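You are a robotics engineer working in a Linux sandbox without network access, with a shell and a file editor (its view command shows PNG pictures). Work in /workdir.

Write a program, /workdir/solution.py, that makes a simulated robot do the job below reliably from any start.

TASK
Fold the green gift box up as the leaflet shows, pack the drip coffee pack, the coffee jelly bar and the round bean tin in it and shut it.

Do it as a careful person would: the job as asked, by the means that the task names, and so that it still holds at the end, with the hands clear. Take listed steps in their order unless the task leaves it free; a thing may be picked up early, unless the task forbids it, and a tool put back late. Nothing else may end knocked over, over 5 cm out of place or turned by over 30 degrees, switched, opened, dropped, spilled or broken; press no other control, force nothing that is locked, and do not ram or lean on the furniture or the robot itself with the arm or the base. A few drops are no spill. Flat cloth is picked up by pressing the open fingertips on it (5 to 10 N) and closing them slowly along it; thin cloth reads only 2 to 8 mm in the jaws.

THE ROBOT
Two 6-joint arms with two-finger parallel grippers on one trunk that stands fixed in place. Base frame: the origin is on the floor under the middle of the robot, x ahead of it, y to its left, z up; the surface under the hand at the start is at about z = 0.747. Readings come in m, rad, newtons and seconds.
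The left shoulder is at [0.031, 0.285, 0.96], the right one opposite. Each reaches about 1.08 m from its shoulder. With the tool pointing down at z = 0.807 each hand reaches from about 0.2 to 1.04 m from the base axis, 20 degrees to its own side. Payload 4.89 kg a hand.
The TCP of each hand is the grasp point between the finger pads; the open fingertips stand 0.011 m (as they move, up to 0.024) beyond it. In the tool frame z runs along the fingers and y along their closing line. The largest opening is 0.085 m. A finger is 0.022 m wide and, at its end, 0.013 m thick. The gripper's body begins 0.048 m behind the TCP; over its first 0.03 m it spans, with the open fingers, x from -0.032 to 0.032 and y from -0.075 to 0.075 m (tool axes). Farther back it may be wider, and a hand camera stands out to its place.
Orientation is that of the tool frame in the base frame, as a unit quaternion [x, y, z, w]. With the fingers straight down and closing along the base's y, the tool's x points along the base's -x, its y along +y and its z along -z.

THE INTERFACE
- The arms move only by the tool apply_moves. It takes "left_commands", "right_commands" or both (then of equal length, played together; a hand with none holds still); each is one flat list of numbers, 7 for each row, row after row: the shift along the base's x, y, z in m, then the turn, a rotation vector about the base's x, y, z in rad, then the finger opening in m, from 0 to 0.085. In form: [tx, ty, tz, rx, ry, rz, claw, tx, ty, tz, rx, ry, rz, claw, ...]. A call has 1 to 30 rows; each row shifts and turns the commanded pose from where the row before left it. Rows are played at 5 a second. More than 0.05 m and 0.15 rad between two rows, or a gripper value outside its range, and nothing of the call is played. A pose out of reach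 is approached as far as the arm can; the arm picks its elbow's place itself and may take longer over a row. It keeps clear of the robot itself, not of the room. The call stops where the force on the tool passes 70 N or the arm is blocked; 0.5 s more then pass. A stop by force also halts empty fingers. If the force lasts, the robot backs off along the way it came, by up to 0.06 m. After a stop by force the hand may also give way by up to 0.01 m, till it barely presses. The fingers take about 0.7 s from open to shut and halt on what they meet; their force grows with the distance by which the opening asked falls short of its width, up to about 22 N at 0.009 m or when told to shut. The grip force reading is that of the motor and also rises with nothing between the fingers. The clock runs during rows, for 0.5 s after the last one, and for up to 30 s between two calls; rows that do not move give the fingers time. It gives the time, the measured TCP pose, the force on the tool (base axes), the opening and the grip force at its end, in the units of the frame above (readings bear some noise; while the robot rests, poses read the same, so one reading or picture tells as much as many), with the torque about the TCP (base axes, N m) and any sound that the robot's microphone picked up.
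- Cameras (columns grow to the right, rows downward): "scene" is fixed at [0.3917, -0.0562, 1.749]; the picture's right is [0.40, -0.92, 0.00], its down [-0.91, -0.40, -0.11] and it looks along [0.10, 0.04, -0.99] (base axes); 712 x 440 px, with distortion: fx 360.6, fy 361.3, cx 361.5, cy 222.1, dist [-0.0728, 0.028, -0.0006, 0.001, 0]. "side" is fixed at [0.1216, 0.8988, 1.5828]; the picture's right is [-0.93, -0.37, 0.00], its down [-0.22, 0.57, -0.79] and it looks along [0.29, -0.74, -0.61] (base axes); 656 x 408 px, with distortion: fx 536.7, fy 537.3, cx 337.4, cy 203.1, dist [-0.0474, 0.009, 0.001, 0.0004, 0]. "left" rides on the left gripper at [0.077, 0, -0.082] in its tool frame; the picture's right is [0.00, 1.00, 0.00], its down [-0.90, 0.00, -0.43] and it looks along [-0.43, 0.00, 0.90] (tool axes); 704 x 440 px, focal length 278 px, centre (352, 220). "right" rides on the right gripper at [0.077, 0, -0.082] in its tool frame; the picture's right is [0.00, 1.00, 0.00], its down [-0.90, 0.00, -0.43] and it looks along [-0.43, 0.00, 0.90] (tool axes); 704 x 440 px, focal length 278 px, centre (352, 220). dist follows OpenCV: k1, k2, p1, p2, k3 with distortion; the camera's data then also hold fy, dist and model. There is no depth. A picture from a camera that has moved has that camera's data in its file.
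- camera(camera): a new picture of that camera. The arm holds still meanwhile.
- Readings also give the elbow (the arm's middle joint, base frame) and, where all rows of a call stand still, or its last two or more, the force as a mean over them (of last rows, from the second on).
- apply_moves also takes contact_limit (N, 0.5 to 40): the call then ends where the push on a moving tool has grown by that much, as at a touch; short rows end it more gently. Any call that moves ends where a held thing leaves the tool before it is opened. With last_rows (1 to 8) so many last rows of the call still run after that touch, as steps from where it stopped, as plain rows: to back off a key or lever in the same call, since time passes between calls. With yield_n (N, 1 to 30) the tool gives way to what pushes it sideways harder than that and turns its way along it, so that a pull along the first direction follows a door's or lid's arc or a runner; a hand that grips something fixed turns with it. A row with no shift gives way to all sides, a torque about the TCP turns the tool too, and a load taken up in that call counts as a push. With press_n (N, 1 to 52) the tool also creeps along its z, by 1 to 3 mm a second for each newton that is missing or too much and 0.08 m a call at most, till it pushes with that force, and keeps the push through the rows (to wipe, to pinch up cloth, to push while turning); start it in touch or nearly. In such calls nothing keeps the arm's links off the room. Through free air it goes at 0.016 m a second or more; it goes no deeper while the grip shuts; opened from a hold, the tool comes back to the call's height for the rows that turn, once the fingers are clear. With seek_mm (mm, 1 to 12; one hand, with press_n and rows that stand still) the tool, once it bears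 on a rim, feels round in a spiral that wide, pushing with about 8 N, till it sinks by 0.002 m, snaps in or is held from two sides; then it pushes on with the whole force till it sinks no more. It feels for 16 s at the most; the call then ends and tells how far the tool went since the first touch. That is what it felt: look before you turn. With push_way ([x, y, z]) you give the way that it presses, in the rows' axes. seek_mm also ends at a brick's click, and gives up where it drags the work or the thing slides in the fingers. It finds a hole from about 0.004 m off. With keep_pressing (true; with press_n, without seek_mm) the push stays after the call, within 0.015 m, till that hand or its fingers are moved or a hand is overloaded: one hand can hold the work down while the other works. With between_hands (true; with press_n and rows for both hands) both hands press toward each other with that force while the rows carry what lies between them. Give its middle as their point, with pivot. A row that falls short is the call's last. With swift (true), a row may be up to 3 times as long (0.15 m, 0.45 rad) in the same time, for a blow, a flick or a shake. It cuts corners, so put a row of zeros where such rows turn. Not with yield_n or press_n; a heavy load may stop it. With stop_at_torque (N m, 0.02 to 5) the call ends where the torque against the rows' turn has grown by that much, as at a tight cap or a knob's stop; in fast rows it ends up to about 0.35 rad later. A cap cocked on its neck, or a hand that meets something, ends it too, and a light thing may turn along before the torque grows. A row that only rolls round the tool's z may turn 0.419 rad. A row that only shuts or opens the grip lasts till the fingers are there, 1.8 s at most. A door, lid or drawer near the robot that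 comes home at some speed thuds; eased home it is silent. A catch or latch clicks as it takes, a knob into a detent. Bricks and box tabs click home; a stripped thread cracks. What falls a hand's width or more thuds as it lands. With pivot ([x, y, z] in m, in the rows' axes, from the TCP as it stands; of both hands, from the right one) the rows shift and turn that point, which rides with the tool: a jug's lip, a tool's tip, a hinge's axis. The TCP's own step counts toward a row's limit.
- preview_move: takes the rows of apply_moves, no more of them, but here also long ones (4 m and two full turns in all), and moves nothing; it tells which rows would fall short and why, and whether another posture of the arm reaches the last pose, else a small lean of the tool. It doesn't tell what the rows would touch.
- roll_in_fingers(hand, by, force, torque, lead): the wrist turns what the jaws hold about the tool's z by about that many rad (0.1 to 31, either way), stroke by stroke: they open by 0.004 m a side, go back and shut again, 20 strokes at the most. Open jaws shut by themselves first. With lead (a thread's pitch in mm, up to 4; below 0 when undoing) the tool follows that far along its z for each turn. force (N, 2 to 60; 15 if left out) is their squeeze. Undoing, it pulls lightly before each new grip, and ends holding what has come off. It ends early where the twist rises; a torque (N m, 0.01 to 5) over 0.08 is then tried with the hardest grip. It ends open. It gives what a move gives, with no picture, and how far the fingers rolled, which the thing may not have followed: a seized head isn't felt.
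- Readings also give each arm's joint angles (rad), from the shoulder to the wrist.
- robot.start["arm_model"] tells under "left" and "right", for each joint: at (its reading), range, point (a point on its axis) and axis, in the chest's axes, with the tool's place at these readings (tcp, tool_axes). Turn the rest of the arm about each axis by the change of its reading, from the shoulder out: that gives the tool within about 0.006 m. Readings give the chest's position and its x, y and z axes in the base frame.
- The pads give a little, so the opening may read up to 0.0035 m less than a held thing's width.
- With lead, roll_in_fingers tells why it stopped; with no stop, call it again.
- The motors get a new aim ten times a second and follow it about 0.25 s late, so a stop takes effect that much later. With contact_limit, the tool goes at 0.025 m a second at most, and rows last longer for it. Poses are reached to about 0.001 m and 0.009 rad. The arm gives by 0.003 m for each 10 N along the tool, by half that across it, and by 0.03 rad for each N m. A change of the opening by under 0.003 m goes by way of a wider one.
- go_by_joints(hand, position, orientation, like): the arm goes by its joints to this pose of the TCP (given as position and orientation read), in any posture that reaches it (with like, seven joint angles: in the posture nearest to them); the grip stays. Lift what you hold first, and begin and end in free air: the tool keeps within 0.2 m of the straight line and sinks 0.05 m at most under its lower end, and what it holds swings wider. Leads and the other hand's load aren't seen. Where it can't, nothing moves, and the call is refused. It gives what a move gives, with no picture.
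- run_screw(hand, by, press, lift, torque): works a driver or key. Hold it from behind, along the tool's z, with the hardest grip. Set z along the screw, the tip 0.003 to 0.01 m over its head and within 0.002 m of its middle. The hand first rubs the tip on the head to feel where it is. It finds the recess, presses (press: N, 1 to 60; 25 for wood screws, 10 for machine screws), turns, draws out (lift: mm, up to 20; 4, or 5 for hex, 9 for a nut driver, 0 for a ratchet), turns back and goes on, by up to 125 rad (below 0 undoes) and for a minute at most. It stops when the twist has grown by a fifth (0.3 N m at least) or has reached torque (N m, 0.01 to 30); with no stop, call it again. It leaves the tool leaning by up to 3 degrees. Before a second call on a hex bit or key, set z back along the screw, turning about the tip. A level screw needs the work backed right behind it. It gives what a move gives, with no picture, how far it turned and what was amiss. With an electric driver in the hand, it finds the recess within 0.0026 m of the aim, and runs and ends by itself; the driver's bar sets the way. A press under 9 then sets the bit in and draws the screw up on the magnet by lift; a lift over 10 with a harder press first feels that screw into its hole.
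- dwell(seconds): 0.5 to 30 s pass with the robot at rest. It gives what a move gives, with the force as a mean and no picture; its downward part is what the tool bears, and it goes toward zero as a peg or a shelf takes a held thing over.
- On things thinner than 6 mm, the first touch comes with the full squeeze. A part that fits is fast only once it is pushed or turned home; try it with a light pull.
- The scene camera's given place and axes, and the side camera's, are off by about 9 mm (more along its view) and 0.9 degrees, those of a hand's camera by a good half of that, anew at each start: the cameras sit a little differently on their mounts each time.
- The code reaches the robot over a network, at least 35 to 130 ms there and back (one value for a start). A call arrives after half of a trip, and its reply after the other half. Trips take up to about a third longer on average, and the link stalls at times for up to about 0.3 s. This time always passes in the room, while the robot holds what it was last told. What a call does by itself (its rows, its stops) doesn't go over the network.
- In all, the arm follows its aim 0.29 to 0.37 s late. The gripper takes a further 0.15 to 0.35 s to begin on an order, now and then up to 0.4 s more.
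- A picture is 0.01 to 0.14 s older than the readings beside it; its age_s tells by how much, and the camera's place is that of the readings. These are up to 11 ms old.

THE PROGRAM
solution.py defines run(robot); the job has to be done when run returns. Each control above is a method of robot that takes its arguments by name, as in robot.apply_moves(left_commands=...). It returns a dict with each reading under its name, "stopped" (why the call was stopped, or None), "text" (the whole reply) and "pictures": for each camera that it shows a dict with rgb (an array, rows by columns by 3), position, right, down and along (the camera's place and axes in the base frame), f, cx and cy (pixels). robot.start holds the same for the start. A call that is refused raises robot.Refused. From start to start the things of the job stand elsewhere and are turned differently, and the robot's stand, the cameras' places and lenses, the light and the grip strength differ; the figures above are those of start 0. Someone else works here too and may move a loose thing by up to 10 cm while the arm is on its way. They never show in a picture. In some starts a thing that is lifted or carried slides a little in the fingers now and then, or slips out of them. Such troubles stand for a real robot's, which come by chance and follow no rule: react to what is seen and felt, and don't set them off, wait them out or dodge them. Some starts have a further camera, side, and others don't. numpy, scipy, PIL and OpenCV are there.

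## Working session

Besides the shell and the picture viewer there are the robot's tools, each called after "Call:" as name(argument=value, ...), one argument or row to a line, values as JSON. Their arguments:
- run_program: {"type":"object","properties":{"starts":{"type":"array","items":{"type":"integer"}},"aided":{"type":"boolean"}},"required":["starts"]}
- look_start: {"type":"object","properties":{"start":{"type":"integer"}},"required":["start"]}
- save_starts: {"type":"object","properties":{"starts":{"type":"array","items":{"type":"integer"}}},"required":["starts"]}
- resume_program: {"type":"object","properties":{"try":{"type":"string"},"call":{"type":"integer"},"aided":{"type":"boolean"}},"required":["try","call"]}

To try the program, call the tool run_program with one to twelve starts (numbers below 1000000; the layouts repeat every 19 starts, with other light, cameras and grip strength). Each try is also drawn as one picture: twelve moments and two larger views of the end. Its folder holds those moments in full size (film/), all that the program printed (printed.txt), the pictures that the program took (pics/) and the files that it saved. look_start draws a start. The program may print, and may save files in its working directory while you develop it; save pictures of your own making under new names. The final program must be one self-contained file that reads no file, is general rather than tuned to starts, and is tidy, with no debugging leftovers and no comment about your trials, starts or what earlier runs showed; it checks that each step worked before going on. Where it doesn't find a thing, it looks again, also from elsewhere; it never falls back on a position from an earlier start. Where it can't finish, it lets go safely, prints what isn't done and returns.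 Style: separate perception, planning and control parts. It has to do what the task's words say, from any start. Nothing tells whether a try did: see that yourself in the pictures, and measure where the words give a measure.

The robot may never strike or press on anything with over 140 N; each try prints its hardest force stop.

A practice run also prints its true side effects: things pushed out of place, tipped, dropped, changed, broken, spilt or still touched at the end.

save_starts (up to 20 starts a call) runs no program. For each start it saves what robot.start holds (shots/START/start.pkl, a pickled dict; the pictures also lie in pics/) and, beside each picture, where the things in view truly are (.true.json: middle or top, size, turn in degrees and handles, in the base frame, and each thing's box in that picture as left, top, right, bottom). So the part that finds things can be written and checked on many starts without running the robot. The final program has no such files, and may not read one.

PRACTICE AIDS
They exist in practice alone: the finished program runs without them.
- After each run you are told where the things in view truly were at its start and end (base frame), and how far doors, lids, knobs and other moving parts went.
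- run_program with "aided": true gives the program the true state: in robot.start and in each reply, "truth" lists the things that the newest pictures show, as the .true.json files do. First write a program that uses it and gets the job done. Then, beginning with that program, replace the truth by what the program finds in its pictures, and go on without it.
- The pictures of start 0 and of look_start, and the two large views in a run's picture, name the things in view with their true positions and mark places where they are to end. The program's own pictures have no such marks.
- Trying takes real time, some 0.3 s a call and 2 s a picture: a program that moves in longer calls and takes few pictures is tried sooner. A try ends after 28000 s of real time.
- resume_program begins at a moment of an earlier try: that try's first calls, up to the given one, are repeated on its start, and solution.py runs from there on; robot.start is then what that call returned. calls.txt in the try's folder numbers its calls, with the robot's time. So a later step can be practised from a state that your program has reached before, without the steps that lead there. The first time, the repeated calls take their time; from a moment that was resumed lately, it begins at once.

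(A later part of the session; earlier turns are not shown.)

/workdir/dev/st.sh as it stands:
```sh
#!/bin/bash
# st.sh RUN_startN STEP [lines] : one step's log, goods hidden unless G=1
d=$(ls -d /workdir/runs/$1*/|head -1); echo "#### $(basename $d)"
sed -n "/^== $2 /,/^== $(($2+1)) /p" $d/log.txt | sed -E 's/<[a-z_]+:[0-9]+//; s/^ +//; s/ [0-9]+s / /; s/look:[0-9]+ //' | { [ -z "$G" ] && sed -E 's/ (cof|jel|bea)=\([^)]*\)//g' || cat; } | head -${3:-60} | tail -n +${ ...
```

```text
truly, parts that move: green gift box front wall turns from 90 (shut) to 0 (open) degrees: 0 at the start, -24.9 to 136.2 on the way, 89.2 at the end; green gift box right front ear turns from 90 (shut) to 0 (open) degrees: -0 at the start, -0 to 134.2 on the way, 89.5 at the end; green gift box left inner wall turns from 90 (shut) to 0 (open) degrees: -0 at the start, -0 to 103.4 on the way, 90.3 at the end; green gift box left wall top turns from 90 (shut) to 0 (open) degrees: -0 at the start, -0.3 to 102.9 on the way, 89.1 at the end; green gift box left front ear turns from 90 (shut) to 0 (open) degrees: -0 at the start, -0.1 to 134 on the way, 89.5 at the end; green gift box left back ear turns from 90 (shut) to 0 (open) degrees: 0 at the start, 0 to 139.7 on the way, 89.5 at the end; green gift box left outer wall turns from 90 (shut) to 0 (open) degrees: -0 at the start, -0.5 to 90.4 on the way, 89.6 at the end; green gift box right outer wall turns from 90 (shut) to 0 (open) degrees: -0 at the start, -0.5 to 91.3 on the way, 89.6 at the end
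END

start 140: the program ran to its end; ended at 738 s after 471 calls; force stops 0; side effects: none; picture: runs/058_start140/film.png
truly, at the start (base frame, m): green gift box middle [0.696, 0.032, 0.748], turned -69.0 degrees; drip coffee pack middle [0.672, 0.372, 0.758], turned 31.0 degrees; green gift box inside top [0.7, 0.033, 0.749], turned -69.0 degrees; coffee jelly bar middle [0.81, 0.258, 0.757], turned 35.0 degrees; round bean tin middle [0.635, -0.395, 0.758], turned -12.0 degrees; green gift box left inner wall middle [0.628, 0.21, 0.748], turned to 0.0 degrees (shut 90.0, open 0.0); green gift box left wall top middle [0.64, 0.178, 0.748], turned to 0.0 degrees (shut 90.0, open 0.0); green gift box right inner wall middle [0.765, -0.147, 0.748], turned to 0.0 degrees (shut 90.0, open 0.0); green gift box left outer wall middle [0.653, 0.146, 0.748], turned to -0.0 degrees (shut 90.0, open 0.0); green gift box right front ear middle [0.656, -0.105, 0.748], turned to -0.0 degrees (shut 90.0, open 0.0); green gift box right wall top middle [0.752, -0.115, 0.748], turned to 0.0 degrees (shut 90.0, open 0.0); green gift box left back ear middle [0.737, 0.168, 0.748], turned to 0.0 degrees (shut 90.0, open 0.0); green gift box right outer wall middle [0.74, -0.083, 0.748], turned to -0.0 degrees (shut 90.0, open 0.0); green gift box left front ear middle [0.575, 0.106, 0.748], turned to -0.0 degrees (shut 90.0, open 0.0); green gift box left lid wing middle [0.823, 0.194, 0.748], turned to 0.0 degrees (shut 90.0, open 0.0); green gift box right back ear middle [0.817, -0.043, 0.748], turned to 0.0 degrees (shut 90.0, open 0.0)
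truly, at the end (base frame, m): green gift box middle [0.634, 0.07, 0.748], turned -90.0 degrees; drip coffee pack middle [0.633, 0.123, 0.76], turned 0.0 degrees; green gift box inside top [0.638, 0.07, 0.749], turned -90.0 degrees; coffee jelly bar middle [0.635, 0.014, 0.759], turned -1.0 degrees; round bean tin middle [0.635, 0.061, 0.76], turned -12.0 degrees; green gift box left wall top middle [0.634, 0.159, 0.812], turned to 88.7 degrees (shut 90.0, open 0.0); green gift box right wall top middle [0.634, -0.019, 0.812], turned to 88.9 degrees (shut 90.0, open 0.0); green gift box left lid wing middle [0.634, 0.153, 0.789], turned to 89.0 degrees (shut 90.0, open 0.0); green gift box right lid wing middle [0.633, -0.013, 0.789], turned to 89.0 degrees (shut 90.0, open 0.0); green gift box left outer wall middle [0.634, 0.161, 0.78], turned to 89.6 degrees (shut 90.0, open 0.0); green gift box right outer wall middle [0.634, -0.021, 0.78], turned to 89.6 degrees (shut 90.0, open 0.0); green gift box left inner wall middle [0.634, 0.156, 0.781], turned to 90.7 degrees (shut 90.0, open 0.0); green gift box left front ear middle [0.602, 0.159, 0.779], turned to 89.5 degrees (shut 90.0, open 0.0); green gift box right inner wall middle [0.634, -0.016, 0.781], turned to 90.5 degrees (shut 90.0, open 0.0); green gift box left back ear middle [0.666, 0.159, 0.778], turned to 89.5 degrees (shut 90.0, open 0.0); green gift box right front ear middle [0.602, -0.018, 0.779], turned to 89.5 degrees (shut 90.0, open 0.0)
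truly, parts that move: green gift box left inner wall turns from 90 (shut) to 0 (open) degrees: 0 at the start, 0 to 96 on the way, 90.7 at the end; green gift box left wall top turns from 90 (shut) to 0 (open) degrees: 0 at the start, 0 to 103.7 on the way, 88.7 at the end; green gift box right inner wall turns from 90 (shut) to 0 (open) degrees: 0 at the start, 0 to 96.1 on the way, 90.5 at the end; green gift box left outer wall turns from 90 (shut) to 0 (open) degrees: -0 at the start, -0.5 to 91.1 on the way, 89.6 at the end; green gift box right front ear turns from 90 (shut) to 0 (open) degrees: -0 at the start, -0 to 138.1 on the way, 89.5 at the end; green gift box right wall top turns from 90 (shut) to 0 (open) degrees: 0 at the start, -0.3 to 103.9 on the way, 88.9 at the end; green gift box left back ear turns from 90 (shut) to 0 (open) degrees: 0 at the start, 0 to 136.2 on the way, 89.5 at the end; green gift box right outer wall turns from 90 (shut) to 0 (open) degrees: -0 at the start, -0.5 to 90.4 on the way, 89.6 at the end
END

start 142: the program ran to its end; ended at 761 s after 487 calls; force stops 0; side effects: none; picture: runs/058_start142/film.png
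truly, at the start (base frame, m): green gift box middle [0.751, -0.028, 0.748], turned -83.0 degrees; drip coffee pack middle [0.823, 0.254, 0.758], turned -75.0 degrees; green gift box inside top [0.755, -0.027, 0.749], turned -83.0 degrees; coffee jelly bar middle [0.685, 0.322, 0.757], turned 58.0 degrees; round bean tin middle [0.788, -0.318, 0.758], turned 115.0 degrees; green gift box right front ear middle [0.679, -0.151, 0.748], turned to -0.0 degrees (shut 90.0, open 0.0); green gift box right inner wall middle [0.775, -0.217, 0.748], turned to 0.0 degrees (shut 90.0, open 0.0); green gift box right wall top middle [0.771, -0.184, 0.748], turned to 0.0 degrees (shut 90.0, open 0.0); green gift box right outer wall middle [0.766, -0.15, 0.748], turned to -0.0 degrees (shut 90.0, open 0.0); green gift box front wall middle [0.664, -0.039, 0.748], turned to 0.0 degrees (shut 90.0, open 0.0); green gift box right back ear middle [0.851, -0.129, 0.748], turned to 0.0 degrees (shut 90.0, open 0.0); green gift box left inner wall middle [0.727, 0.162, 0.748], turned to 0.0 degrees (shut 90.0, open 0.0); green gift box left wall top middle [0.731, 0.128, 0.748], turned to 0.0 degrees (shut 90.0, open 0.0); green gift box back wall middle [0.838, -0.017, 0.748], turned to -0.0 degrees (shut 90.0, open 0.0); green gift box left front ear middle [0.651, 0.074, 0.748], turned to -0.0 degrees (shut 90.0, open 0.0); green gift box left outer wall middle [0.736, 0.094, 0.748], turned to -0.0 degrees (shut 90.0, open 0.0)
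truly, at the end (base frame, m): green gift box middle [0.642, 0.064, 0.748], turned -89.0 degrees; drip coffee pack middle [0.638, 0.116, 0.76], turned 0.0 degrees; green gift box inside top [0.646, 0.064, 0.749], turned -89.0 degrees; coffee jelly bar middle [0.639, 0.006, 0.759], turned 1.0 degrees; round bean tin middle [0.639, 0.056, 0.76], turned 114.0 degrees; green gift box left wall top middle [0.641, 0.153, 0.812], turned to 88.1 degrees (shut 90.0, open 0.0); green gift box right wall top middle [0.642, -0.025, 0.812], turned to 88.3 degrees (shut 90.0, open 0.0); green gift box left lid wing middle [0.643, 0.147, 0.788], turned to 89.0 degrees (shut 90.0, open 0.0); green gift box right lid wing middle [0.644, -0.019, 0.788], turned to 89.0 degrees (shut 90.0, open 0.0); green gift box left outer wall middle [0.641, 0.155, 0.78], turned to 89.6 degrees (shut 90.0, open 0.0); green gift box right outer wall middle [0.643, -0.027, 0.78], turned to 89.6 degrees (shut 90.0, open 0.0); green gift box left inner wall middle [0.641, 0.15, 0.781], turned to 91.2 degrees (shut 90.0, open 0.0); green gift box right inner wall middle [0.642, -0.022, 0.781], turned to 91.1 degrees (shut 90.0, open 0.0); green gift box left back ear middle [0.673, 0.153, 0.779], turned to 89.5 degrees (shut 90.0, open 0.0); green gift box left front ear middle [0.609, 0.153, 0.779], turned to 89.5 degrees (shut 90.0, open 0.0); green gift box right front ear middle [0.611, -0.025, 0.779], turned to 89.5 degrees (shut 90.0, open 0.0)
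truly, parts that move: green gift box right front ear turns from 90 (shut) to 0 (open) degrees: -0 at the start, -0 to 126.8 on the way, 89.5 at the end; green gift box right inner wall turns from 90 (shut) to 0 (open) degrees: 0 at the start, 0 to 105.8 on the way, 91.1 at the end; green gift box right wall top turns from 90 (shut) to 0 (open) degrees: 0 at the start, -0.1 to 99.5 on the way, 88.3 at the end; green gift box right outer wall turns from 90 (shut) to 0 (open) degrees: -0 at the start, -0 to 90.4 on the way, 89.6 at the end; green gift box front wall turns from 90 (shut) to 0 (open) degrees: 0 at the start, -27.4 to 136.9 on the way, 88.7 at the end; green gift box right back ear turns from 90 (shut) to 0 (open) degrees: 0 at the start, 0 to 134.5 on the way, 89.5 at the end; green gift box left inner wall turns from 90 (shut) to 0 (open) degrees: 0 at the start, 0 to 103.7 on the way, 91.2 at the end; green gift box left wall top turns from 90 (shut) to 0 (open) degrees: 0 at the start, 0 to 101.5 on the way, 88.1 at the end
END

start 143: the program ran to its end; ended at 761 s after 482 calls; force stops 0; side effects: none; picture: runs/058_start143/film.png
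truly, at the start (base frame, m): green gift box middle [0.677, -0.052, 0.748], turned -98.0 degrees; drip coffee pack middle [0.665, 0.262, 0.758], turned 97.0 degrees; green gift box inside top [0.681, -0.052, 0.749], turned -98.0 degrees; coffee jelly bar middle [0.722, 0.346, 0.757], turned -180.0 degrees; round bean tin middle [0.62, -0.37, 0.758], turned -73.0 degrees; green gift box right front ear middle [0.575, -0.151, 0.748], turned to -0.0 degrees (shut 90.0, open 0.0); green gift box left inner wall middle [0.705, 0.137, 0.748], turned to 0.0 degrees (shut 90.0, open 0.0); green gift box right inner wall middle [0.649, -0.241, 0.748], turned to 0.0 degrees (shut 90.0, open 0.0); green gift box right wall top middle [0.654, -0.207, 0.748], turned to 0.0 degrees (shut 90.0, open 0.0); green gift box right outer wall middle [0.659, -0.173, 0.748], turned to -0.0 degrees (shut 90.0, open 0.0); green gift box left wall top middle [0.7, 0.104, 0.748], turned to 0.0 degrees (shut 90.0, open 0.0); green gift box left front ear middle [0.608, 0.073, 0.748], turned to -0.0 degrees (shut 90.0, open 0.0); green gift box left outer wall middle [0.695, 0.07, 0.748], turned to -0.0 degrees (shut 90.0, open 0.0); green gift box front wall middle [0.59, -0.039, 0.748], turned to 0.0 degrees (shut 90.0, open 0.0); green gift box right back ear middle [0.746, -0.176, 0.748], turned to 0.0 degrees (shut 90.0, open 0.0); green gift box left back ear middle [0.779, 0.048, 0.748], turned to 0.0 degrees (shut 90.0, open 0.0)
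truly, at the end (base frame, m): green gift box middle [0.653, 0.073, 0.748], turned -90.0 degrees; drip coffee pack middle [0.649, 0.124, 0.76], turned -179.0 degrees; green gift box inside top [0.657, 0.073, 0.749], turned -90.0 degrees; coffee jelly bar middle [0.652, 0.014, 0.759], turned 180.0 degrees; round bean tin middle [0.651, 0.064, 0.76], turned -77.0 degrees; green gift box left wall top middle [0.652, 0.162, 0.812], turned to 88.3 degrees (shut 90.0, open 0.0); green gift box right wall top middle [0.653, -0.016, 0.812], turned to 88.5 degrees (shut 90.0, open 0.0); green gift box left lid wing middle [0.652, 0.156, 0.789], turned to 89.0 degrees (shut 90.0, open 0.0); green gift box left outer wall middle [0.652, 0.164, 0.78], turned to 89.6 degrees (shut 90.0, open 0.0); green gift box right lid wing middle [0.652, -0.01, 0.789], turned to 89.0 degrees (shut 90.0, open 0.0); green gift box left inner wall middle [0.652, 0.159, 0.781], turned to 91.1 degrees (shut 90.0, open 0.0); green gift box right outer wall middle [0.653, -0.018, 0.78], turned to 89.6 degrees (shut 90.0, open 0.0); green gift box left front ear middle [0.621, 0.162, 0.779], turned to 89.5 degrees (shut 90.0, open 0.0); green gift box left back ear middle [0.683, 0.162, 0.778], turned to 89.5 degrees (shut 90.0, open 0.0); green gift box right inner wall middle [0.653, -0.013, 0.781], turned to 90.8 degrees (shut 90.0, open 0.0); green gift box right front ear middle [0.621, -0.016, 0.779], turned to 89.5 degrees (shut 90.0, open 0.0)
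truly, parts that move: green gift box right front ear turns from 90 (shut) to 0 (open) degrees: -0 at the start, -0 to 134.6 on the way, 89.5 at the end; green gift box left inner wall turns from 90 (shut) to 0 (open) degrees: 0 at the start, 0 to 92.4 on the way, 91.1 at the end; green gift box right inner wall turns from 90 (shut) to 0 (open) degrees: 0 at the start, 0 to 93.6 on the way, 90.8 at the end; green gift box right wall top turns from 90 (shut) to 0 (open) degrees: 0 at the start, -0.1 to 102.7 on the way, 88.5 at the end; green gift box right outer wall turns from 90 (shut) to 0 (open) degrees: -0 at the start, -0.3 to 92 on the way, 89.6 at the end; green gift box left wall top turns from 90 (shut) to 0 (open) degrees: 0 at the start, -0.2 to 103.2 on the way, 88.3 at the end; green gift box left front ear turns from 90 (shut) to 0 (open) degrees: -0 at the start, -0.1 to 135.5 on the way, 89.5 at the end; green gift box left outer wall turns from 90 (shut) to 0 (open) degrees: -0 at the start, -0.4 to 91.7 on the way, 89.6 at the end
END

start 144: the program ran to its end; ended at 704 s after 430 calls; force stops 0; side effects: none; picture: runs/058_start144/film.png
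truly, at the start (base frame, m): green gift box middle [0.502, 0.049, 0.748], turned -98.0 degrees; drip coffee pack middle [0.675, 0.518, 0.758], turned 150.0 degrees; green gift box inside top [0.506, 0.048, 0.749], turned -98.0 degrees; coffee jelly bar middle [0.648, 0.374, 0.757], turned -29.0 degrees; round bean tin middle [0.498, -0.275, 0.758], turned -62.0 degrees; green gift box left inner wall middle [0.528, 0.238, 0.748], turned to 0.0 degrees (shut 90.0, open 0.0); green gift box right lid wing middle [0.662, -0.081, 0.748], turned to 0.0 degrees (shut 90.0, open 0.0); green gift box right back ear middle [0.572, -0.075, 0.748], turned to 0.0 degrees (shut 90.0, open 0.0); green gift box left wall top middle [0.523, 0.205, 0.748], turned to 0.0 degrees (shut 90.0, open 0.0); leaflet middle [0.859, -0.36, 0.88], turned -90.0 degrees; green gift box right inner wall middle [0.476, -0.141, 0.748], turned to 0.0 degrees (shut 90.0, open 0.0); green gift box right wall top middle [0.481, -0.107, 0.748], turned to 0.0 degrees (shut 90.0, open 0.0); green gift box left outer wall middle [0.518, 0.171, 0.748], turned to -0.0 degrees (shut 90.0, open 0.0); green gift box right outer wall middle [0.485, -0.073, 0.748], turned to -0.0 degrees (shut 90.0, open 0.0); green gift box lid middle [0.675, 0.025, 0.748], turned to -0.0 degrees (shut 90.0, open 0.0); green gift box tuck flap middle [0.758, 0.014, 0.748], turned to -0.0 degrees (shut 90.0, open 0.0)
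truly, at the end (base frame, m): green gift box middle [0.552, 0.072, 0.748], turned -88.0 degrees; drip coffee pack middle [0.542, 0.126, 0.76], turned -177.0 degrees; green gift box inside top [0.556, 0.072, 0.749], turned -88.0 degrees; coffee jelly bar middle [0.552, 0.017, 0.759], turned 1.0 degrees; round bean tin middle [0.551, 0.064, 0.76], turned -65.0 degrees; green gift box right wall top middle [0.556, -0.016, 0.812], turned to 88.8 degrees (shut 90.0, open 0.0); green gift box left wall top middle [0.548, 0.161, 0.812], turned to 88.3 degrees (shut 90.0, open 0.0); green gift box right lid wing middle [0.555, -0.011, 0.788], turned to 89.0 degrees (shut 90.0, open 0.0); green gift box left lid wing middle [0.548, 0.155, 0.788], turned to 89.0 degrees (shut 90.0, open 0.0); green gift box right outer wall middle [0.556, -0.019, 0.78], turned to 89.6 degrees (shut 90.0, open 0.0); green gift box left outer wall middle [0.548, 0.163, 0.78], turned to 89.6 degrees (shut 90.0, open 0.0); green gift box right inner wall middle [0.556, -0.013, 0.781], turned to 90.5 degrees (shut 90.0, open 0.0); green gift box right front ear middle [0.524, -0.018, 0.779], turned to 89.5 degrees (shut 90.0, open 0.0); green gift box left inner wall middle [0.548, 0.158, 0.781], turned to 91.0 degrees (shut 90.0, open 0.0); green gift box left back ear middle [0.579, 0.162, 0.778], turned to 89.5 degrees (shut 90.0, open 0.0); green gift box right back ear middle [0.587, -0.015, 0.778], turned to 89.5 degrees (shut 90.0, open 0.0)
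truly, parts that move: green gift box left inner wall turns from 90 (shut) to 0 (open) degrees: 0 at the start, 0 to 105.7 on the way, 91 at the end; green gift box right lid wing turns from 90 (shut) to 0 (open) degrees: 0 at the start, -7.4 to 93.3 on the way, 89 at the end; green gift box right back ear turns from 90 (shut) to 0 (open) degrees: 0 at the start, 0 to 143 on the way, 89.5 at the end; green gift box left wall top turns from 90 (shut) to 0 (open) degrees: 0 at the start, -0.4 to 101.8 on the way, 88.3 at the end; green gift box right inner wall turns from 90 (shut) to 0 (open) degrees: 0 at the start, 0 to 97.1 on the way, 90.5 at the end; green gift box right wall top turns from 90 (shut) to 0 (open) degrees: 0 at the start, 0 to 100 on the way, 88.8 at the end; green gift box left outer wall turns from 90 (shut) to 0 (open) degrees: -0 at the start, -0.6 to 92 on the way, 89.6 at the end; green gift box right outer wall turns from 90 (shut) to 0 (open) degrees: -0 at the start, -0.5 to 95.5 on the way, 89.6 at the end
END

start 145: the program ran to its end; ended at 741 s after 491 calls; force stops 0; side effects: none; picture: runs/058_start145/film.png
truly, at the start (base frame, m): green gift box middle [0.662, 0.08, 0.748], turned -96.0 degrees; drip coffee pack middle [0.75, 0.351, 0.758], turned -55.0 degrees; green gift box inside top [0.666, 0.08, 0.749], turned -96.0 degrees; coffee jelly bar middle [0.854, 0.253, 0.757], turned 98.0 degrees; round bean tin middle [0.706, -0.396, 0.758], turned 154.0 degrees; green gift box right inner wall middle [0.642, -0.11, 0.748], turned to 0.0 degrees (shut 90.0, open 0.0); green gift box right front ear middle [0.564, -0.023, 0.748], turned to -0.0 degrees (shut 90.0, open 0.0); green gift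 box right wall top middle [0.645, -0.076, 0.748], turned to 0.0 degrees (shut 90.0, open 0.0); green gift box right outer wall middle [0.649, -0.042, 0.748], turned to -0.0 degrees (shut 90.0, open 0.0); green gift box left inner wall middle [0.683, 0.27, 0.748], turned to 0.0 degrees (shut 90.0, open 0.0); green gift box left wall top middle [0.679, 0.236, 0.748], turned to 0.0 degrees (shut 90.0, open 0.0); green gift box left front ear middle [0.588, 0.202, 0.748], turned to -0.0 degrees (shut 90.0, open 0.0); green gift box left outer wall middle [0.675, 0.202, 0.748], turned to -0.0 degrees (shut 90.0, open 0.0); green gift box right back ear middle [0.736, -0.042, 0.748], turned to 0.0 degrees (shut 90.0, open 0.0); green gift box front wall middle [0.575, 0.089, 0.748], turned to 0.0 degrees (shut 90.0, open 0.0); green gift box left back ear middle [0.76, 0.183, 0.748], turned to 0.0 degrees (shut 90.0, open 0.0)
truly, at the end (base frame, m): green gift box middle [0.606, 0.063, 0.748], turned -93.0 degrees; green gift box inside top [0.61, 0.063, 0.749], turned -93.0 degrees; round bean tin middle [0.603, 0.052, 0.76], turned 151.0 degrees; green gift box right wall top middle [0.602, -0.026, 0.812], turned to 88.6 degrees (shut 90.0, open 0.0); green gift box left wall top middle [0.611, 0.151, 0.812], turned to 89.5 degrees (shut 90.0, open 0.0); green gift box right lid wing middle [0.601, -0.02, 0.788], turned to 89.0 degrees (shut 90.0, open 0.0); green gift box left lid wing middle [0.609, 0.146, 0.788], turned to 89.0 degrees (shut 90.0, open 0.0); green gift box right outer wall middle [0.602, -0.028, 0.78], turned to 89.6 degrees (shut 90.0, open 0.0); green gift box left outer wall middle [0.611, 0.154, 0.78], turned to 89.6 degrees (shut 90.0, open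 0.0); green gift box right inner wall middle [0.602, -0.023, 0.781], turned to 90.8 degrees (shut 90.0, open 0.0); green gift box left inner wall middle [0.611, 0.149, 0.781], turned to 89.9 degrees (shut 90.0, open 0.0); green gift box left front ear middle [0.579, 0.153, 0.779], turned to 89.5 degrees (shut 90.0, open 0.0); green gift box right back ear middle [0.633, -0.027, 0.778], turned to 89.5 degrees (shut 90.0, open 0.0); green gift box right front ear middle [0.571, -0.024, 0.779], turned to 89.5 degrees (shut 90.0, open 0.0); green gift box left back ear middle [0.641, 0.15, 0.778], turned to 89.5 degrees (shut 90.0, open 0.0); green gift box lid middle [0.606, 0.063, 0.812], turned to 88.9 degrees (shut 90.0, open 0.0)
truly, parts that move: green gift box right inner wall turns from 90 (shut) to 0 (open) degrees: 0 at the start, 0 to 102.7 on the way, 90.8 at the end; green gift box right front ear turns from 90 (shut) to 0 (open) degrees: -0 at the start, -0 to 135.7 on the way, 89.5 at the end; green gift box right wall top turns from 90 (shut) to 0 (open) degrees: 0 at the start, -0.3 to 102.9 on the way, 88.6 at the end; green gift box right outer wall turns from 90 (shut) to 0 (open) degrees: -0 at the start, -0.5 to 90.4 on the way, 89.6 at the end; green gift box left inner wall turns from 90 (shut) to 0 (open) degrees: 0 at the start, 0 to 95.2 on the way, 89.9 at the end; green gift box left wall top turns from 90 (shut) to 0 (open) degrees: 0 at the start, 0 to 103.3 on the way, 89.5 at the end; green gift box left front ear turns from 90 (shut) to 0 (open) degrees: -0 at the start, -0 to 132.8 on the way, 89.5 at the end; green gift box left outer wall turns from 90 (shut) to 0 (open) degrees: -0 at the start, -0.5 to 90.6 on the way, 89.6 at the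 end
END

start 149: the program ran to its end; ended at 756 s after 488 calls; force stops 0; side effects: none; picture: runs/058_start149/film.png
truly, at the start (base frame, m): green gift box middle [0.596, 0.024, 0.748], turned -112.0 degrees; drip coffee pack middle [0.554, 0.315, 0.758], turned -90.0 degrees; green gift box inside top [0.6, 0.022, 0.749], turned -112.0 degrees; coffee jelly bar middle [0.682, 0.266, 0.758], turned -71.0 degrees; round bean tin middle [0.526, -0.252, 0.758], turned -167.0 degrees; green gift box right back ear middle [0.634, -0.114, 0.748], turned to 0.0 degrees (shut 90.0, open 0.0); green gift box right wall top middle [0.538, -0.122, 0.748], turned to 0.0 degrees (shut 90.0, open 0.0); green gift box right outer wall middle [0.55, -0.09, 0.748], turned to -0.0 degrees (shut 90.0, open 0.0); green gift box right lid wing middle [0.72, -0.141, 0.748], turned to 0.0 degrees (shut 90.0, open 0.0); green gift box right inner wall middle [0.525, -0.154, 0.748], turned to 0.0 degrees (shut 90.0, open 0.0); green gift box back wall middle [0.678, -0.009, 0.748], turned to -0.0 degrees (shut 90.0, open 0.0); green gift box left inner wall middle [0.668, 0.201, 0.748], turned to -0.0 degrees (shut 90.0, open 0.0); green gift box left front ear middle [0.559, 0.161, 0.748], turned to -0.0 degrees (shut 90.0, open 0.0); green gift box lid middle [0.759, -0.042, 0.748], turned to -0.0 degrees (shut 90.0, open 0.0); green gift box right front ear middle [0.474, -0.049, 0.748], turned to -0.0 degrees (shut 90.0, open 0.0); green gift box left wall top middle [0.655, 0.17, 0.748], turned to -0.0 degrees (shut 90.0, open 0.0)
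truly, at the end (base frame, m): green gift box middle [0.584, 0.068, 0.748], turned -94.0 degrees; drip coffee pack middle [0.585, 0.118, 0.76], turned 175.0 degrees; green gift box inside top [0.588, 0.068, 0.749], turned -94.0 degrees; coffee jelly bar middle [0.577, 0.008, 0.759], turned -4.0 degrees; round bean tin middle [0.582, 0.058, 0.76], turned -175.0 degrees; green gift box left wall top middle [0.589, 0.156, 0.812], turned to 87.7 degrees (shut 90.0, open 0.0); green gift box right wall top middle [0.578, -0.021, 0.812], turned to 87.8 degrees (shut 90.0, open 0.0); green gift box left lid wing middle [0.588, 0.151, 0.788], turned to 89.0 degrees (shut 90.0, open 0.0); green gift box right lid wing middle [0.578, -0.015, 0.787], turned to 89.0 degrees (shut 90.0, open 0.0); green gift box left outer wall middle [0.589, 0.159, 0.78], turned to 89.6 degrees (shut 90.0, open 0.0); green gift box right outer wall middle [0.578, -0.023, 0.78], turned to 89.6 degrees (shut 90.0, open 0.0); green gift box left inner wall middle [0.589, 0.154, 0.781], turned to 91.6 degrees (shut 90.0, open 0.0); green gift box left front ear middle [0.557, 0.158, 0.779], turned to 89.5 degrees (shut 90.0, open 0.0); green gift box right inner wall middle [0.578, -0.018, 0.781], turned to 91.6 degrees (shut 90.0, open 0.0); green gift box right back ear middle [0.609, -0.023, 0.778], turned to 89.5 degrees (shut 90.0, open 0.0); green gift box left back ear middle [0.62, 0.154, 0.778], turned to 89.5 degrees (shut 90.0, open 0.0)
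truly, parts that move: green gift box right back ear turns from 90 (shut) to 0 (open) degrees: 0 at the start, 0 to 143.1 on the way, 89.5 at the end; green gift box right wall top turns from 90 (shut) to 0 (open) degrees: 0 at the start, -0.1 to 103.3 on the way, 87.8 at the end; green gift box right outer wall turns from 90 (shut) to 0 (open) degrees: -0 at the start, -0.5 to 91.1 on the way, 89.6 at the end; green gift box right lid wing turns from 90 (shut) to 0 (open) degrees: 0 at the start, -9 to 93.2 on the way, 89 at the end; green gift box right inner wall turns from 90 (shut) to 0 (open) degrees: 0 at the start, 0 to 92.5 on the way, 91.6 at the end; green gift box back wall turns from 90 (shut) to 0 (open) degrees: -0 at the start, -0.1 to 90.5 on the way, 90.5 at the end; green gift box left inner wall turns from 90 (shut) to 0 (open) degrees: -0 at the start, -0 to 92.8 on the way, 91.6 at the end; green gift box left front ear turns from 90 (shut) to 0 (open) degrees: -0 at the start, -0.7 to 134 on the way, 89.5 at the end
END

start 151: the program ran to its end; ended at 704 s after 457 calls; force stops 0; side effects: gift right dust is still touched; picture: runs/058_start151/film.png
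truly, at the start (base frame, m): green gift box middle [0.549, 0.041, 0.748], turned -150.0 degrees; drip coffee pack middle [0.638, 0.278, 0.758], turned 162.0 degrees; green gift box inside top [0.551, 0.038, 0.749], turned -150.0 degrees; coffee jelly bar middle [0.491, 0.367, 0.757], turned 136.0 degrees; round bean tin middle [0.599, -0.309, 0.758], turned 116.0 degrees; green gift box right lid wing middle [0.546, -0.164, 0.748], turned to 0.0 degrees (shut 90.0, open 0.0); green gift box right back ear middle [0.495, -0.09, 0.748], turned to 0.0 degrees (shut 90.0, open 0.0); green gift box lid middle [0.637, -0.109, 0.748], turned to -0.0 degrees (shut 90.0, open 0.0); green gift box back wall middle [0.593, -0.034, 0.748], turned to -0.0 degrees (shut 90.0, open 0.0); green gift box tuck flap middle [0.68, -0.181, 0.748], turned to -0.0 degrees (shut 90.0, open 0.0); green gift box right outer wall middle [0.443, -0.021, 0.748], turned to -0.0 degrees (shut 90.0, open 0.0); green gift box right wall top middle [0.413, -0.038, 0.748], turned to -0.0 degrees (shut 90.0, open 0.0); green gift box right inner wall middle [0.384, -0.056, 0.748], turned to -0.0 degrees (shut 90.0, open 0.0); green gift box left lid wing middle [0.73, -0.056, 0.748], turned to 0.0 degrees (shut 90.0, open 0.0); green gift box left back ear middle [0.69, 0.024, 0.748], turned to 0.0 degrees (shut 90.0, open 0.0); green gift box right front ear middle [0.407, 0.058, 0.748], turned to -0.0 degrees (shut 90.0, open 0.0)
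truly, at the end (base frame, m): green gift box middle [0.532, 0.062, 0.748], turned -88.0 degrees; drip coffee pack middle [0.534, 0.111, 0.76], turned -178.0 degrees; green gift box inside top [0.536, 0.062, 0.749], turned -88.0 degrees; coffee jelly bar middle [0.529, 0.003, 0.759], turned -178.0 degrees; round bean tin middle [0.528, 0.052, 0.76], turned 117.0 degrees; green gift box right lid wing middle [0.54, -0.02, 0.842], turned to 92.4 degrees (shut 90.0, open 0.0); green gift box right wall top middle [0.535, -0.027, 0.812], turned to 87.6 degrees (shut 90.0, open 0.0); green gift box tuck flap middle [0.507, 0.061, 0.923], turned to 0.2 degrees (shut 90.0, open 0.0); green gift box lid middle [0.557, 0.062, 0.856], turned to 39.2 degrees (shut 90.0, open 0.0); green gift box right front ear middle [0.503, -0.028, 0.779], turned to 89.5 degrees (shut 90.0, open 0.0); green gift box right inner wall middle [0.535, -0.024, 0.781], turned to 92.0 degrees (shut 90.0, open 0.0); green gift box right outer wall middle [0.535, -0.029, 0.78], turned to 89.6 degrees (shut 90.0, open 0.0); green gift box right back ear middle [0.567, -0.026, 0.779], turned to 89.5 degrees (shut 90.0, open 0.0); green gift box front wall middle [0.475, 0.06, 0.78], turned to 88.8 degrees (shut 90.0, open 0.0); green gift box left lid wing middle [0.535, 0.145, 0.842], turned to 87.4 degrees (shut 90.0, open 0.0); green gift box back wall middle [0.589, 0.063, 0.78], turned to 87.8 degrees (shut 90.0, open 0.0)
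truly, parts that move: green gift box right lid wing turns from 90 (shut) to 0 (open) degrees: 0 at the start, -8.9 to 93.4 on the way, 92.4 at the end; green gift box right back ear turns from 90 (shut) to 0 (open) degrees: 0 at the start, 0 to 139.9 on the way, 89.5 at the end; green gift box lid turns from 90 (shut) to 0 (open) degrees: -0 at the start, -6.6 to 39.2 on the way, 39.2 at the end; green gift box back wall turns from 90 (shut) to 0 (open) degrees: -0 at the start, -0 to 135 on the way, 87.8 at the end; green gift box tuck flap turns from 90 (shut) to 0 (open) degrees: -0 at the start, -0 to 0.3 on the way, 0.2 at the end; green gift box right outer wall turns from 90 (shut) to 0 (open) degrees: -0 at the start, -0.3 to 90.4 on the way, 89.6 at the end; green gift box right wall top turns from 90 (shut) to 0 (open) degrees: -0 at the start, -0.1 to 103.6 on the way, 87.6 at the end; green gift box right inner wall turns from 90 (shut) to 0 (open) degrees: -0 at the start, -0.1 to 92.5 on the way, 92 at the end
FAILED fold the lid's wings and tuck flap

start 157: the program ran to its end; ended at 688 s after 430 calls; force stops 0; side effects: none; picture: runs/058_start157/film.png
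truly, at the start (base frame, m): green gift box middle [0.719, 0.025, 0.748], turned 125.0 degrees; drip coffee pack middle [0.633, 0.453, 0.758], turned 66.0 degrees; green gift box inside top [0.715, 0.022, 0.749], turned 125.0 degrees; coffee jelly bar middle [0.96, 0.32, 0.757], turned -126.0 degrees; round bean tin middle [0.655, -0.379, 0.758], turned 170.0 degrees; green gift box left lid wing middle [0.637, -0.164, 0.748], turned to 0.0 degrees (shut 90.0, open 0.0); green gift box left back ear middle [0.714, -0.118, 0.748], turned to 0.0 degrees (shut 90.0, open 0.0); green gift box right inner wall middle [0.608, 0.18, 0.748], turned to 0.0 degrees (shut 90.0, open 0.0); green gift box lid middle [0.576, -0.077, 0.748], turned to -0.0 degrees (shut 90.0, open 0.0); green gift box tuck flap middle [0.508, -0.125, 0.748], turned to -0.0 degrees (shut 90.0, open 0.0); green gift box right wall top middle [0.628, 0.153, 0.748], turned to 0.0 degrees (shut 90.0, open 0.0); green gift box left inner wall middle [0.829, -0.131, 0.748], turned to 0.0 degrees (shut 90.0, open 0.0); green gift box left wall top middle [0.81, -0.104, 0.748], turned to 0.0 degrees (shut 90.0, open 0.0); green gift box left outer wall middle [0.79, -0.076, 0.748], turned to -0.0 degrees (shut 90.0, open 0.0); green gift box back wall middle [0.647, -0.026, 0.748], turned to -0.0 degrees (shut 90.0, open 0.0); green gift box right outer wall middle [0.648, 0.125, 0.748], turned to -0.0 degrees (shut 90.0, open 0.0)
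truly, at the end (base frame, m): green gift box middle [0.645, 0.065, 0.748], turned -96.0 degrees; drip coffee pack middle [0.652, 0.115, 0.76], turned -7.0 degrees; green gift box inside top [0.649, 0.064, 0.749], turned -96.0 degrees; coffee jelly bar middle [0.635, 0.007, 0.759], turned 173.0 degrees; round bean tin middle [0.643, 0.056, 0.76], turned 166.0 degrees; green gift box left wall top middle [0.654, 0.153, 0.812], turned to 88.6 degrees (shut 90.0, open 0.0); green gift box right wall top middle [0.636, -0.024, 0.812], turned to 88.3 degrees (shut 90.0, open 0.0); green gift box left lid wing middle [0.653, 0.147, 0.788], turned to 89.0 degrees (shut 90.0, open 0.0); green gift box right lid wing middle [0.636, -0.018, 0.788], turned to 89.0 degrees (shut 90.0, open 0.0); green gift box right outer wall middle [0.636, -0.026, 0.78], turned to 89.6 degrees (shut 90.0, open 0.0); green gift box left outer wall middle [0.654, 0.155, 0.78], turned to 89.6 degrees (shut 90.0, open 0.0); green gift box left front ear middle [0.622, 0.156, 0.779], turned to 89.5 degrees (shut 90.0, open 0.0); green gift box right back ear middle [0.667, -0.027, 0.778], turned to 89.5 degrees (shut 90.0, open 0.0); green gift box right inner wall middle [0.636, -0.021, 0.781], turned to 91.1 degrees (shut 90.0, open 0.0); green gift box left inner wall middle [0.653, 0.15, 0.781], turned to 90.8 degrees (shut 90.0, open 0.0); green gift box right front ear middle [0.604, -0.02, 0.779], turned to 89.5 degrees (shut 90.0, open 0.0)
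truly, parts that move: green gift box left lid wing turns from 90 (shut) to 0 (open) degrees: 0 at the start, 0 to 93.1 on the way, 89 at the end; green gift box left back ear turns from 90 (shut) to 0 (open) degrees: 0 at the start, 0 to 137.3 on the way, 89.5 at the end; green gift box right inner wall turns from 90 (shut) to 0 (open) degrees: 0 at the start, 0 to 105.2 on the way, 91.1 at the end; green gift box lid turns from 90 (shut) to 0 (open) degrees: -0 at the start, -7 to 89.4 on the way, 89.4 at the end; green gift box tuck flap turns from 90 (shut) to 0 (open) degrees: -0 at the start, -0 to 139.9 on the way, 90.2 at the end; green gift box right wall top turns from 90 (shut) to 0 (open) degrees: 0 at the start, -0.3 to 100.3 on the way, 88.3 at the end; green gift box left inner wall turns from 90 (shut) to 0 (open) degrees: 0 at the start, 0 to 104.4 on the way, 90.8 at the end; green gift box left wall top turns from 90 (shut) to 0 (open) degrees: 0 at the start, -0.1 to 102.3 on the way, 88.6 at the end
END

start 160: the program ran to its end; ended at 722 s after 470 calls; force stops 0; side effects: none; picture: runs/058_start160/film.png
truly, at the start (base frame, m): green gift box middle [0.707, 0.159, 0.748], turned -61.0 degrees; drip coffee pack middle [0.71, 0.468, 0.758], turned -36.0 degrees; green gift box inside top [0.71, 0.161, 0.749], turned -61.0 degrees; coffee jelly bar middle [0.882, 0.33, 0.759], turned -61.0 degrees; round bean tin middle [0.702, -0.23, 0.758], turned -28.0 degrees; green gift box right front ear middle [0.687, 0.018, 0.748], turned to -0.0 degrees (shut 90.0, open 0.0); green gift box front wall middle [0.63, 0.116, 0.748], turned to 0.0 degrees (shut 90.0, open 0.0); green gift box right outer wall middle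 [0.767, 0.052, 0.748], turned to -0.0 degrees (shut 90.0, open 0.0); green gift box right wall top middle [0.784, 0.022, 0.748], turned to -0.0 degrees (shut 90.0, open 0.0); green gift box left inner wall middle [0.613, 0.326, 0.748], turned to -0.0 degrees (shut 90.0, open 0.0); green gift box right inner wall middle [0.8, -0.007, 0.748], turned to -0.0 degrees (shut 90.0, open 0.0); green gift box left wall top middle [0.63, 0.296, 0.748], turned to -0.0 degrees (shut 90.0, open 0.0); green gift box left back ear middle [0.726, 0.3, 0.748], turned to 0.0 degrees (shut 90.0, open 0.0); green gift box left outer wall middle [0.646, 0.267, 0.748], turned to 0.0 degrees (shut 90.0, open 0.0); green gift box left lid wing middle [0.808, 0.339, 0.748], turned to 0.0 degrees (shut 90.0, open 0.0); green gift box left front ear middle [0.576, 0.216, 0.748], turned to 0.0 degrees (shut 90.0, open 0.0)
truly, at the end (base frame, m): green gift box middle [0.602, 0.07, 0.748], turned -94.0 degrees; drip coffee pack middle [0.601, 0.124, 0.76], turned -4.0 degrees; green gift box inside top [0.606, 0.07, 0.749], turned -94.0 degrees; coffee jelly bar middle [0.597, 0.013, 0.759], turned -4.0 degrees; round bean tin middle [0.6, 0.062, 0.76], turned -31.0 degrees; green gift box right wall top middle [0.596, -0.019, 0.812], turned to 88.4 degrees (shut 90.0, open 0.0); green gift box left wall top middle [0.607, 0.158, 0.812], turned to 88.0 degrees (shut 90.0, open 0.0); green gift box right lid wing middle [0.597, -0.013, 0.789], turned to 89.0 degrees (shut 90.0, open 0.0); green gift box left lid wing middle [0.608, 0.153, 0.789], turned to 89.0 degrees (shut 90.0, open 0.0); green gift box right outer wall middle [0.595, -0.021, 0.78], turned to 89.6 degrees (shut 90.0,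 open 0.0); green gift box left outer wall middle [0.608, 0.161, 0.78], turned to 89.6 degrees (shut 90.0, open 0.0); green gift box right inner wall middle [0.596, -0.016, 0.781], turned to 90.9 degrees (shut 90.0, open 0.0); green gift box right back ear middle [0.627, -0.021, 0.779], turned to 89.5 degrees (shut 90.0, open 0.0); green gift box left inner wall middle [0.607, 0.156, 0.781], turned to 91.3 degrees (shut 90.0, open 0.0); green gift box left front ear middle [0.576, 0.16, 0.779], turned to 89.5 degrees (shut 90.0, open 0.0); green gift box right front ear middle [0.564, -0.016, 0.779], turned to 89.5 degrees (shut 90.0, open 0.0)
truly, parts that move: green gift box right front ear turns from 90 (shut) to 0 (open) degrees: -0 at the start, -0 to 136.4 on the way, 89.5 at the end; green gift box front wall turns from 90 (shut) to 0 (open) degrees: 0 at the start, -24.6 to 136.8 on the way, 89 at the end; green gift box right outer wall turns from 90 (shut) to 0 (open) degrees: -0 at the start, -0.4 to 92.2 on the way, 89.6 at the end; green gift box right wall top turns from 90 (shut) to 0 (open) degrees: -0 at the start, -0.4 to 103.2 on the way, 88.4 at the end; green gift box left inner wall turns from 90 (shut) to 0 (open) degrees: -0 at the start, -0 to 92.5 on the way, 91.3 at the end; green gift box right inner wall turns from 90 (shut) to 0 (open) degrees: -0 at the start, -0 to 107.1 on the way, 90.9 at the end; green gift box left wall top turns from 90 (shut) to 0 (open) degrees: -0 at the start, -0 to 103.5 on the way, 88 at the end; green gift box left back ear turns from 90 (shut) to 0 (open) degrees: 0 at the start, 0 to 139.2 on the way, 89.5 at the end
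END
```

```bash
cd /workdir; grep -H -E "^!!" runs/058*/log.txt | sed -E 's/runs.058_//; s/.log.txt//' | cut -c1-150; G=1 W=170 dev/st.sh 058_start136 13 75; W=190 dev/st.sh 058_start151 15 60
```

```text
start134:!! Trouble: the drip coffee pack is not in the fingers.
start134:!! Trouble: stopped in row 3 (left hand): the held thing left the tool.
start136:!! Trouble: stopped in row 8 (left hand): the held thing left the tool.
start136:!! Trouble: the fingers met something beside the coffee jelly bar.
start136:!! Trouble: the fingers met something beside the coffee jelly bar.
start136:!! Trouble: the fingers met something beside the coffee jelly bar.
start136:!! FAILED pack the coffee jelly bar it failed at every try
start145:!! Trouble: stopped in row 8 (left hand): the held thing left the tool.
start151:!! Trouble: a pose was out of reach.
start151:!! Trouble: a pose was out of reach.
start151:!! Trouble: a pose was out of reach.
start151:!! Trouble: a pose was out of reach.
start151:!! FAILED fold the lid's wings and tuck flap it failed at every try
#### 058_start136
359 find_inside:1491 L[0,0,0]w0.1 
LOOK 362 ag0.92 d0.2 e(1.2,0.9,-0.5) lfe=78/90 lbe=81/90 rbe=82/90
GOOD 362 jelly none
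363 park:1107 L[0,0,0]w84.9 R[0,0,-1]w85.0 
GOOD 366 jelly (758,379,2) q0.93 e(-1.3,0.7,2)
367 pick:1226 L[0,0,1]w84.9 
GOOD 368 jelly (760,378,-1) q0.94 e(1.0,0.4,-1)
369 pick:1226 L[0,0,0]w84.9 
GOOD 370 jelly (760,379,0) q0.94 e(1.0,0.9,0)
371 pick:1238 L[0,1,0]w52.0 
372 pick:1239 L[0,0,0]w52.0 
373 pick:1241 L[0,0,0]w31.9 jel=(759,382,10,1,0)
374 carry:1251 L[0,0,0]w31.9 jel=(759,382,60,1,0)
375 carry:1251 L[0,-1,-1]w31.9 jel=(586,290,114,0,1)
LOOK 378 ag0.91 d0.2 e(0.7,0.6,-0.3) lfe=81/90 lbe=82/90 rbe=83/90
379 carry:1251 L[0,0,0]w0.0 y=64 cof=(609,117,13,-1,0) jel=(593,173,10,0,0)
>> stopped in row 8 (left hand): the held thing left the tool; the commanded pose is now the measured one
!! Trouble: stopped in row 8 (left hand): the held thing left the tool.
380 withdraw:1154 L[0,0,0]w0.0 
381 withdraw:1154 L[0,0,0]w0.0 
382 withdraw:1155 L[1,0,0]w0.0 
383 park:1107 L[-1,1,0]w85.2 R[0,0,0]w85.0 
LOOK 386 ag0.92 d0.3 e(1.3,0.6,-0.1) lfe=81/90 lbe=81/90 rbe=83/90
387 find_inside:1491 L[0,0,-1]w0.0 
LOOK 390 ag0.91 d0.2 e(1.4,0.7,-0.4) lfe=81/90 lbe=80/90 rbe=83/90
GOOD 390 jelly none
391 park:1107 L[0,-1,0]w85.4 R[0,0,1]w85.0 
GOOD 394 jelly (595,173,0) q0.90 e(1.6,-0.3,0)
395 pick:1226 L[0,0,0]w84.9 
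GOOD 396 jelly (595,173,0) q0.89 e(2.0,0.4,0)
397 pick:1226 L[1,0,0]w84.9 
GOOD 398 jelly (595,173,-0) q0.92 e(2.0,0.5,-0)
399 pick:1238 L[0,0,1]w51.7 
400 pick:1239 L[1,1,1]w51.7 
!! Trouble: the fingers met something beside the coffee jelly bar.
401 withdraw:1153 L[0,0,0]w67.1 
402 withdraw:1154 L[0,1,-1]w67.1 
403 withdraw:1154 L[1,0,0]w67.1 
404 withdraw:1155 L[0,0,0]w67.1 
405 park:1107 L[0,0,1]w85.6 R[1,0,0]w85.0 
LOOK 408 ag0.89 d0.3 e(1.5,0.4,-0.1) lfe=81/90 lbe=81/90 rbe=83/90
409 find_inside:1491 L[-1,-1,0]w0.0 
LOOK 412 ag0.93 d0.2 e(1.0,0.8,-0.3) lfe=81/90 lbe=80/90 rbe=82/90
GOOD 412 jelly none
413 park:1107 L[0,0,0]w85.4 R[1,-1,0]w85.0 
GOOD 416 jelly (595,172,-0) q0.89 e(2.1,-0.8,-0)
417 pick:1226 L[0,0,-1]w85.4 
GOOD 418 jelly (595,173,0) q0.88 e(2.0,0.4,0)
419 pick:1226 L[0,0,0]w85.4 
GOOD 420 jelly (595,173,-0) q0.92 e(2.0,0.5,-0)
421 pick:1238 L[1,0,0]w52.2 
422 pick:1239 L[0,0,0]w52.2 
!! Trouble: the fingers met something beside the coffee jelly bar.
423 withdraw:1153 L[0,0,-1]w67.1 
424 withdraw:1154 L[1,0,0]w67.1 
425 withdraw:1154 L[0,0,0]w67.1 
426 withdraw:1155 L[0,0,-1]w67.1 
427 park:1107 L[0,-1,1]w85.1 R[-1,0,0]w85.0 
LOOK 430 ag0.90 d0.3 e(1.2,0.6,-0.2) lfe=81/90 lbe=80/90 rbe=83/90
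431 find_inside:1491 L[1,0,0]w0.0 
LOOK 434 ag0.86 d0.2 e(1.6,0.8,-0.4) lfe=81/90 lbe=80/90 rbe=82/90
GOOD 434 jelly none
435 park:1107 L[-1,0,0]w85.0 R[0,0,0]w85.0 
GOOD 438 jelly (594,173,-1) q0.89 e(1.1,-0.3,-1)
439 pick:1226 L[1,0,0]w85.0 
GOOD 440 jelly (595,173,0) q0.88 e(1.8,0.3,0)
441 pick:1226 L[0,0,0]w85.0 
GOOD 442 jelly (595,173,-1) q0.92 e(1.5,0.4,-1)
443 pick:1238 L[1,0,0]w52.0 
444 pick:1239 L[0,0,1]w52.0 
!! Trouble: the fingers met something beside the coffee jelly bar.
!! FAILED pack the coffee jelly bar it failed at every try
445 withdraw:1153 L[0,1,0]w67.4 
446 withdraw:1154 L[0,0,0]w67.4 
#### 058_start151
432 close_in:1135 L[0,0,1]w40.5 R[0,-1,0]w40.4 
LOOK 435 ag0.86 d0.2 e(0.6,-0.0,-0.4) rfe=83/90 lb=96/87
436 fold_wings:1543 L[0,1,1]w40.5 R[0,0,0]w40.4 
437 fold_wings:1548 L[-1,0,1]w4.8 R[1,1,1]w4.9 
438 fold_wings:1550 L[1,1,-1]w5.4 R[0,-1,0]w4.9 x=529 y=62 rw=92 lw=94
439 fold_wings:1551 L[0,3,0]w1.9 R[1,-4,0]w2.4 
440 fold_wings:1554 L[-1,4,0]w1.9 R[0,-2,8]w2.4 x=532
441 fold_wings:1555  
442 fold_wings:1557 L[0,-1,0]w1.9 R[1,-1,2]w2.4 lid=39
443 fold_wings:1558 L[0,0,0]w29.7 lw=87
444 fold_wings:1558 L[0,0,0]w29.7 
445 fold_wings:1558 L[0,1,0]w29.7 
LOOK 448 ag0.94 d0.2 e(1.4,-0.3,-0.0) rbe=83/90 rfe=83/90 lb=96/87
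449 clamp_lid:1571 L[0,0,0]w85.2 ba=88
>> left hand out of reach, approached as far as the arm can: row 7 (row 7: the arm would meet the robot's body; short by 0.001 m and 0.052 rad)
!! Trouble: a pose was out of reach.
450 withdraw:1153 L[0,0,0]w85.2 
451 withdraw:1154 L[0,0,0]w85.2 
>> left hand out of reach, approached as far as the arm can: row 1 (row 1: the arm would meet the robot's body; short by 0.03 m and 0.0 rad)
!! Trouble: a pose was out of reach.
452 withdraw:1153 L[0,0,-1]w85.2 
453 withdraw:1154 L[0,0,0]w85.2 
>> left hand out of reach, approached as far as the arm can: row 1 (row 1: the arm would meet the robot's body; short by 0.03 m and 0.0 rad)
!! Trouble: a pose was out of reach.
454 withdraw:1153 L[0,0,0]w85.2 
455 withdraw:1154 L[0,1,0]w85.2 
>> left hand out of reach, approached as far as the arm can: row 1 (row 1: the arm would meet the robot's body; short by 0.031 m and 0.0 rad)
!! Trouble: a pose was out of reach.
!! FAILED fold the lid's wings and tuck flap it failed at every try
456 withdraw:1153 L[0,0,-1]w85.2 
457 withdraw:1154 L[0,0,0]w85.2 
>> left hand out of reach, approached as far as the arm can: row 1 (row 1: the arm would meet the robot's body; short by 0.032 m and 0.0 rad)
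```

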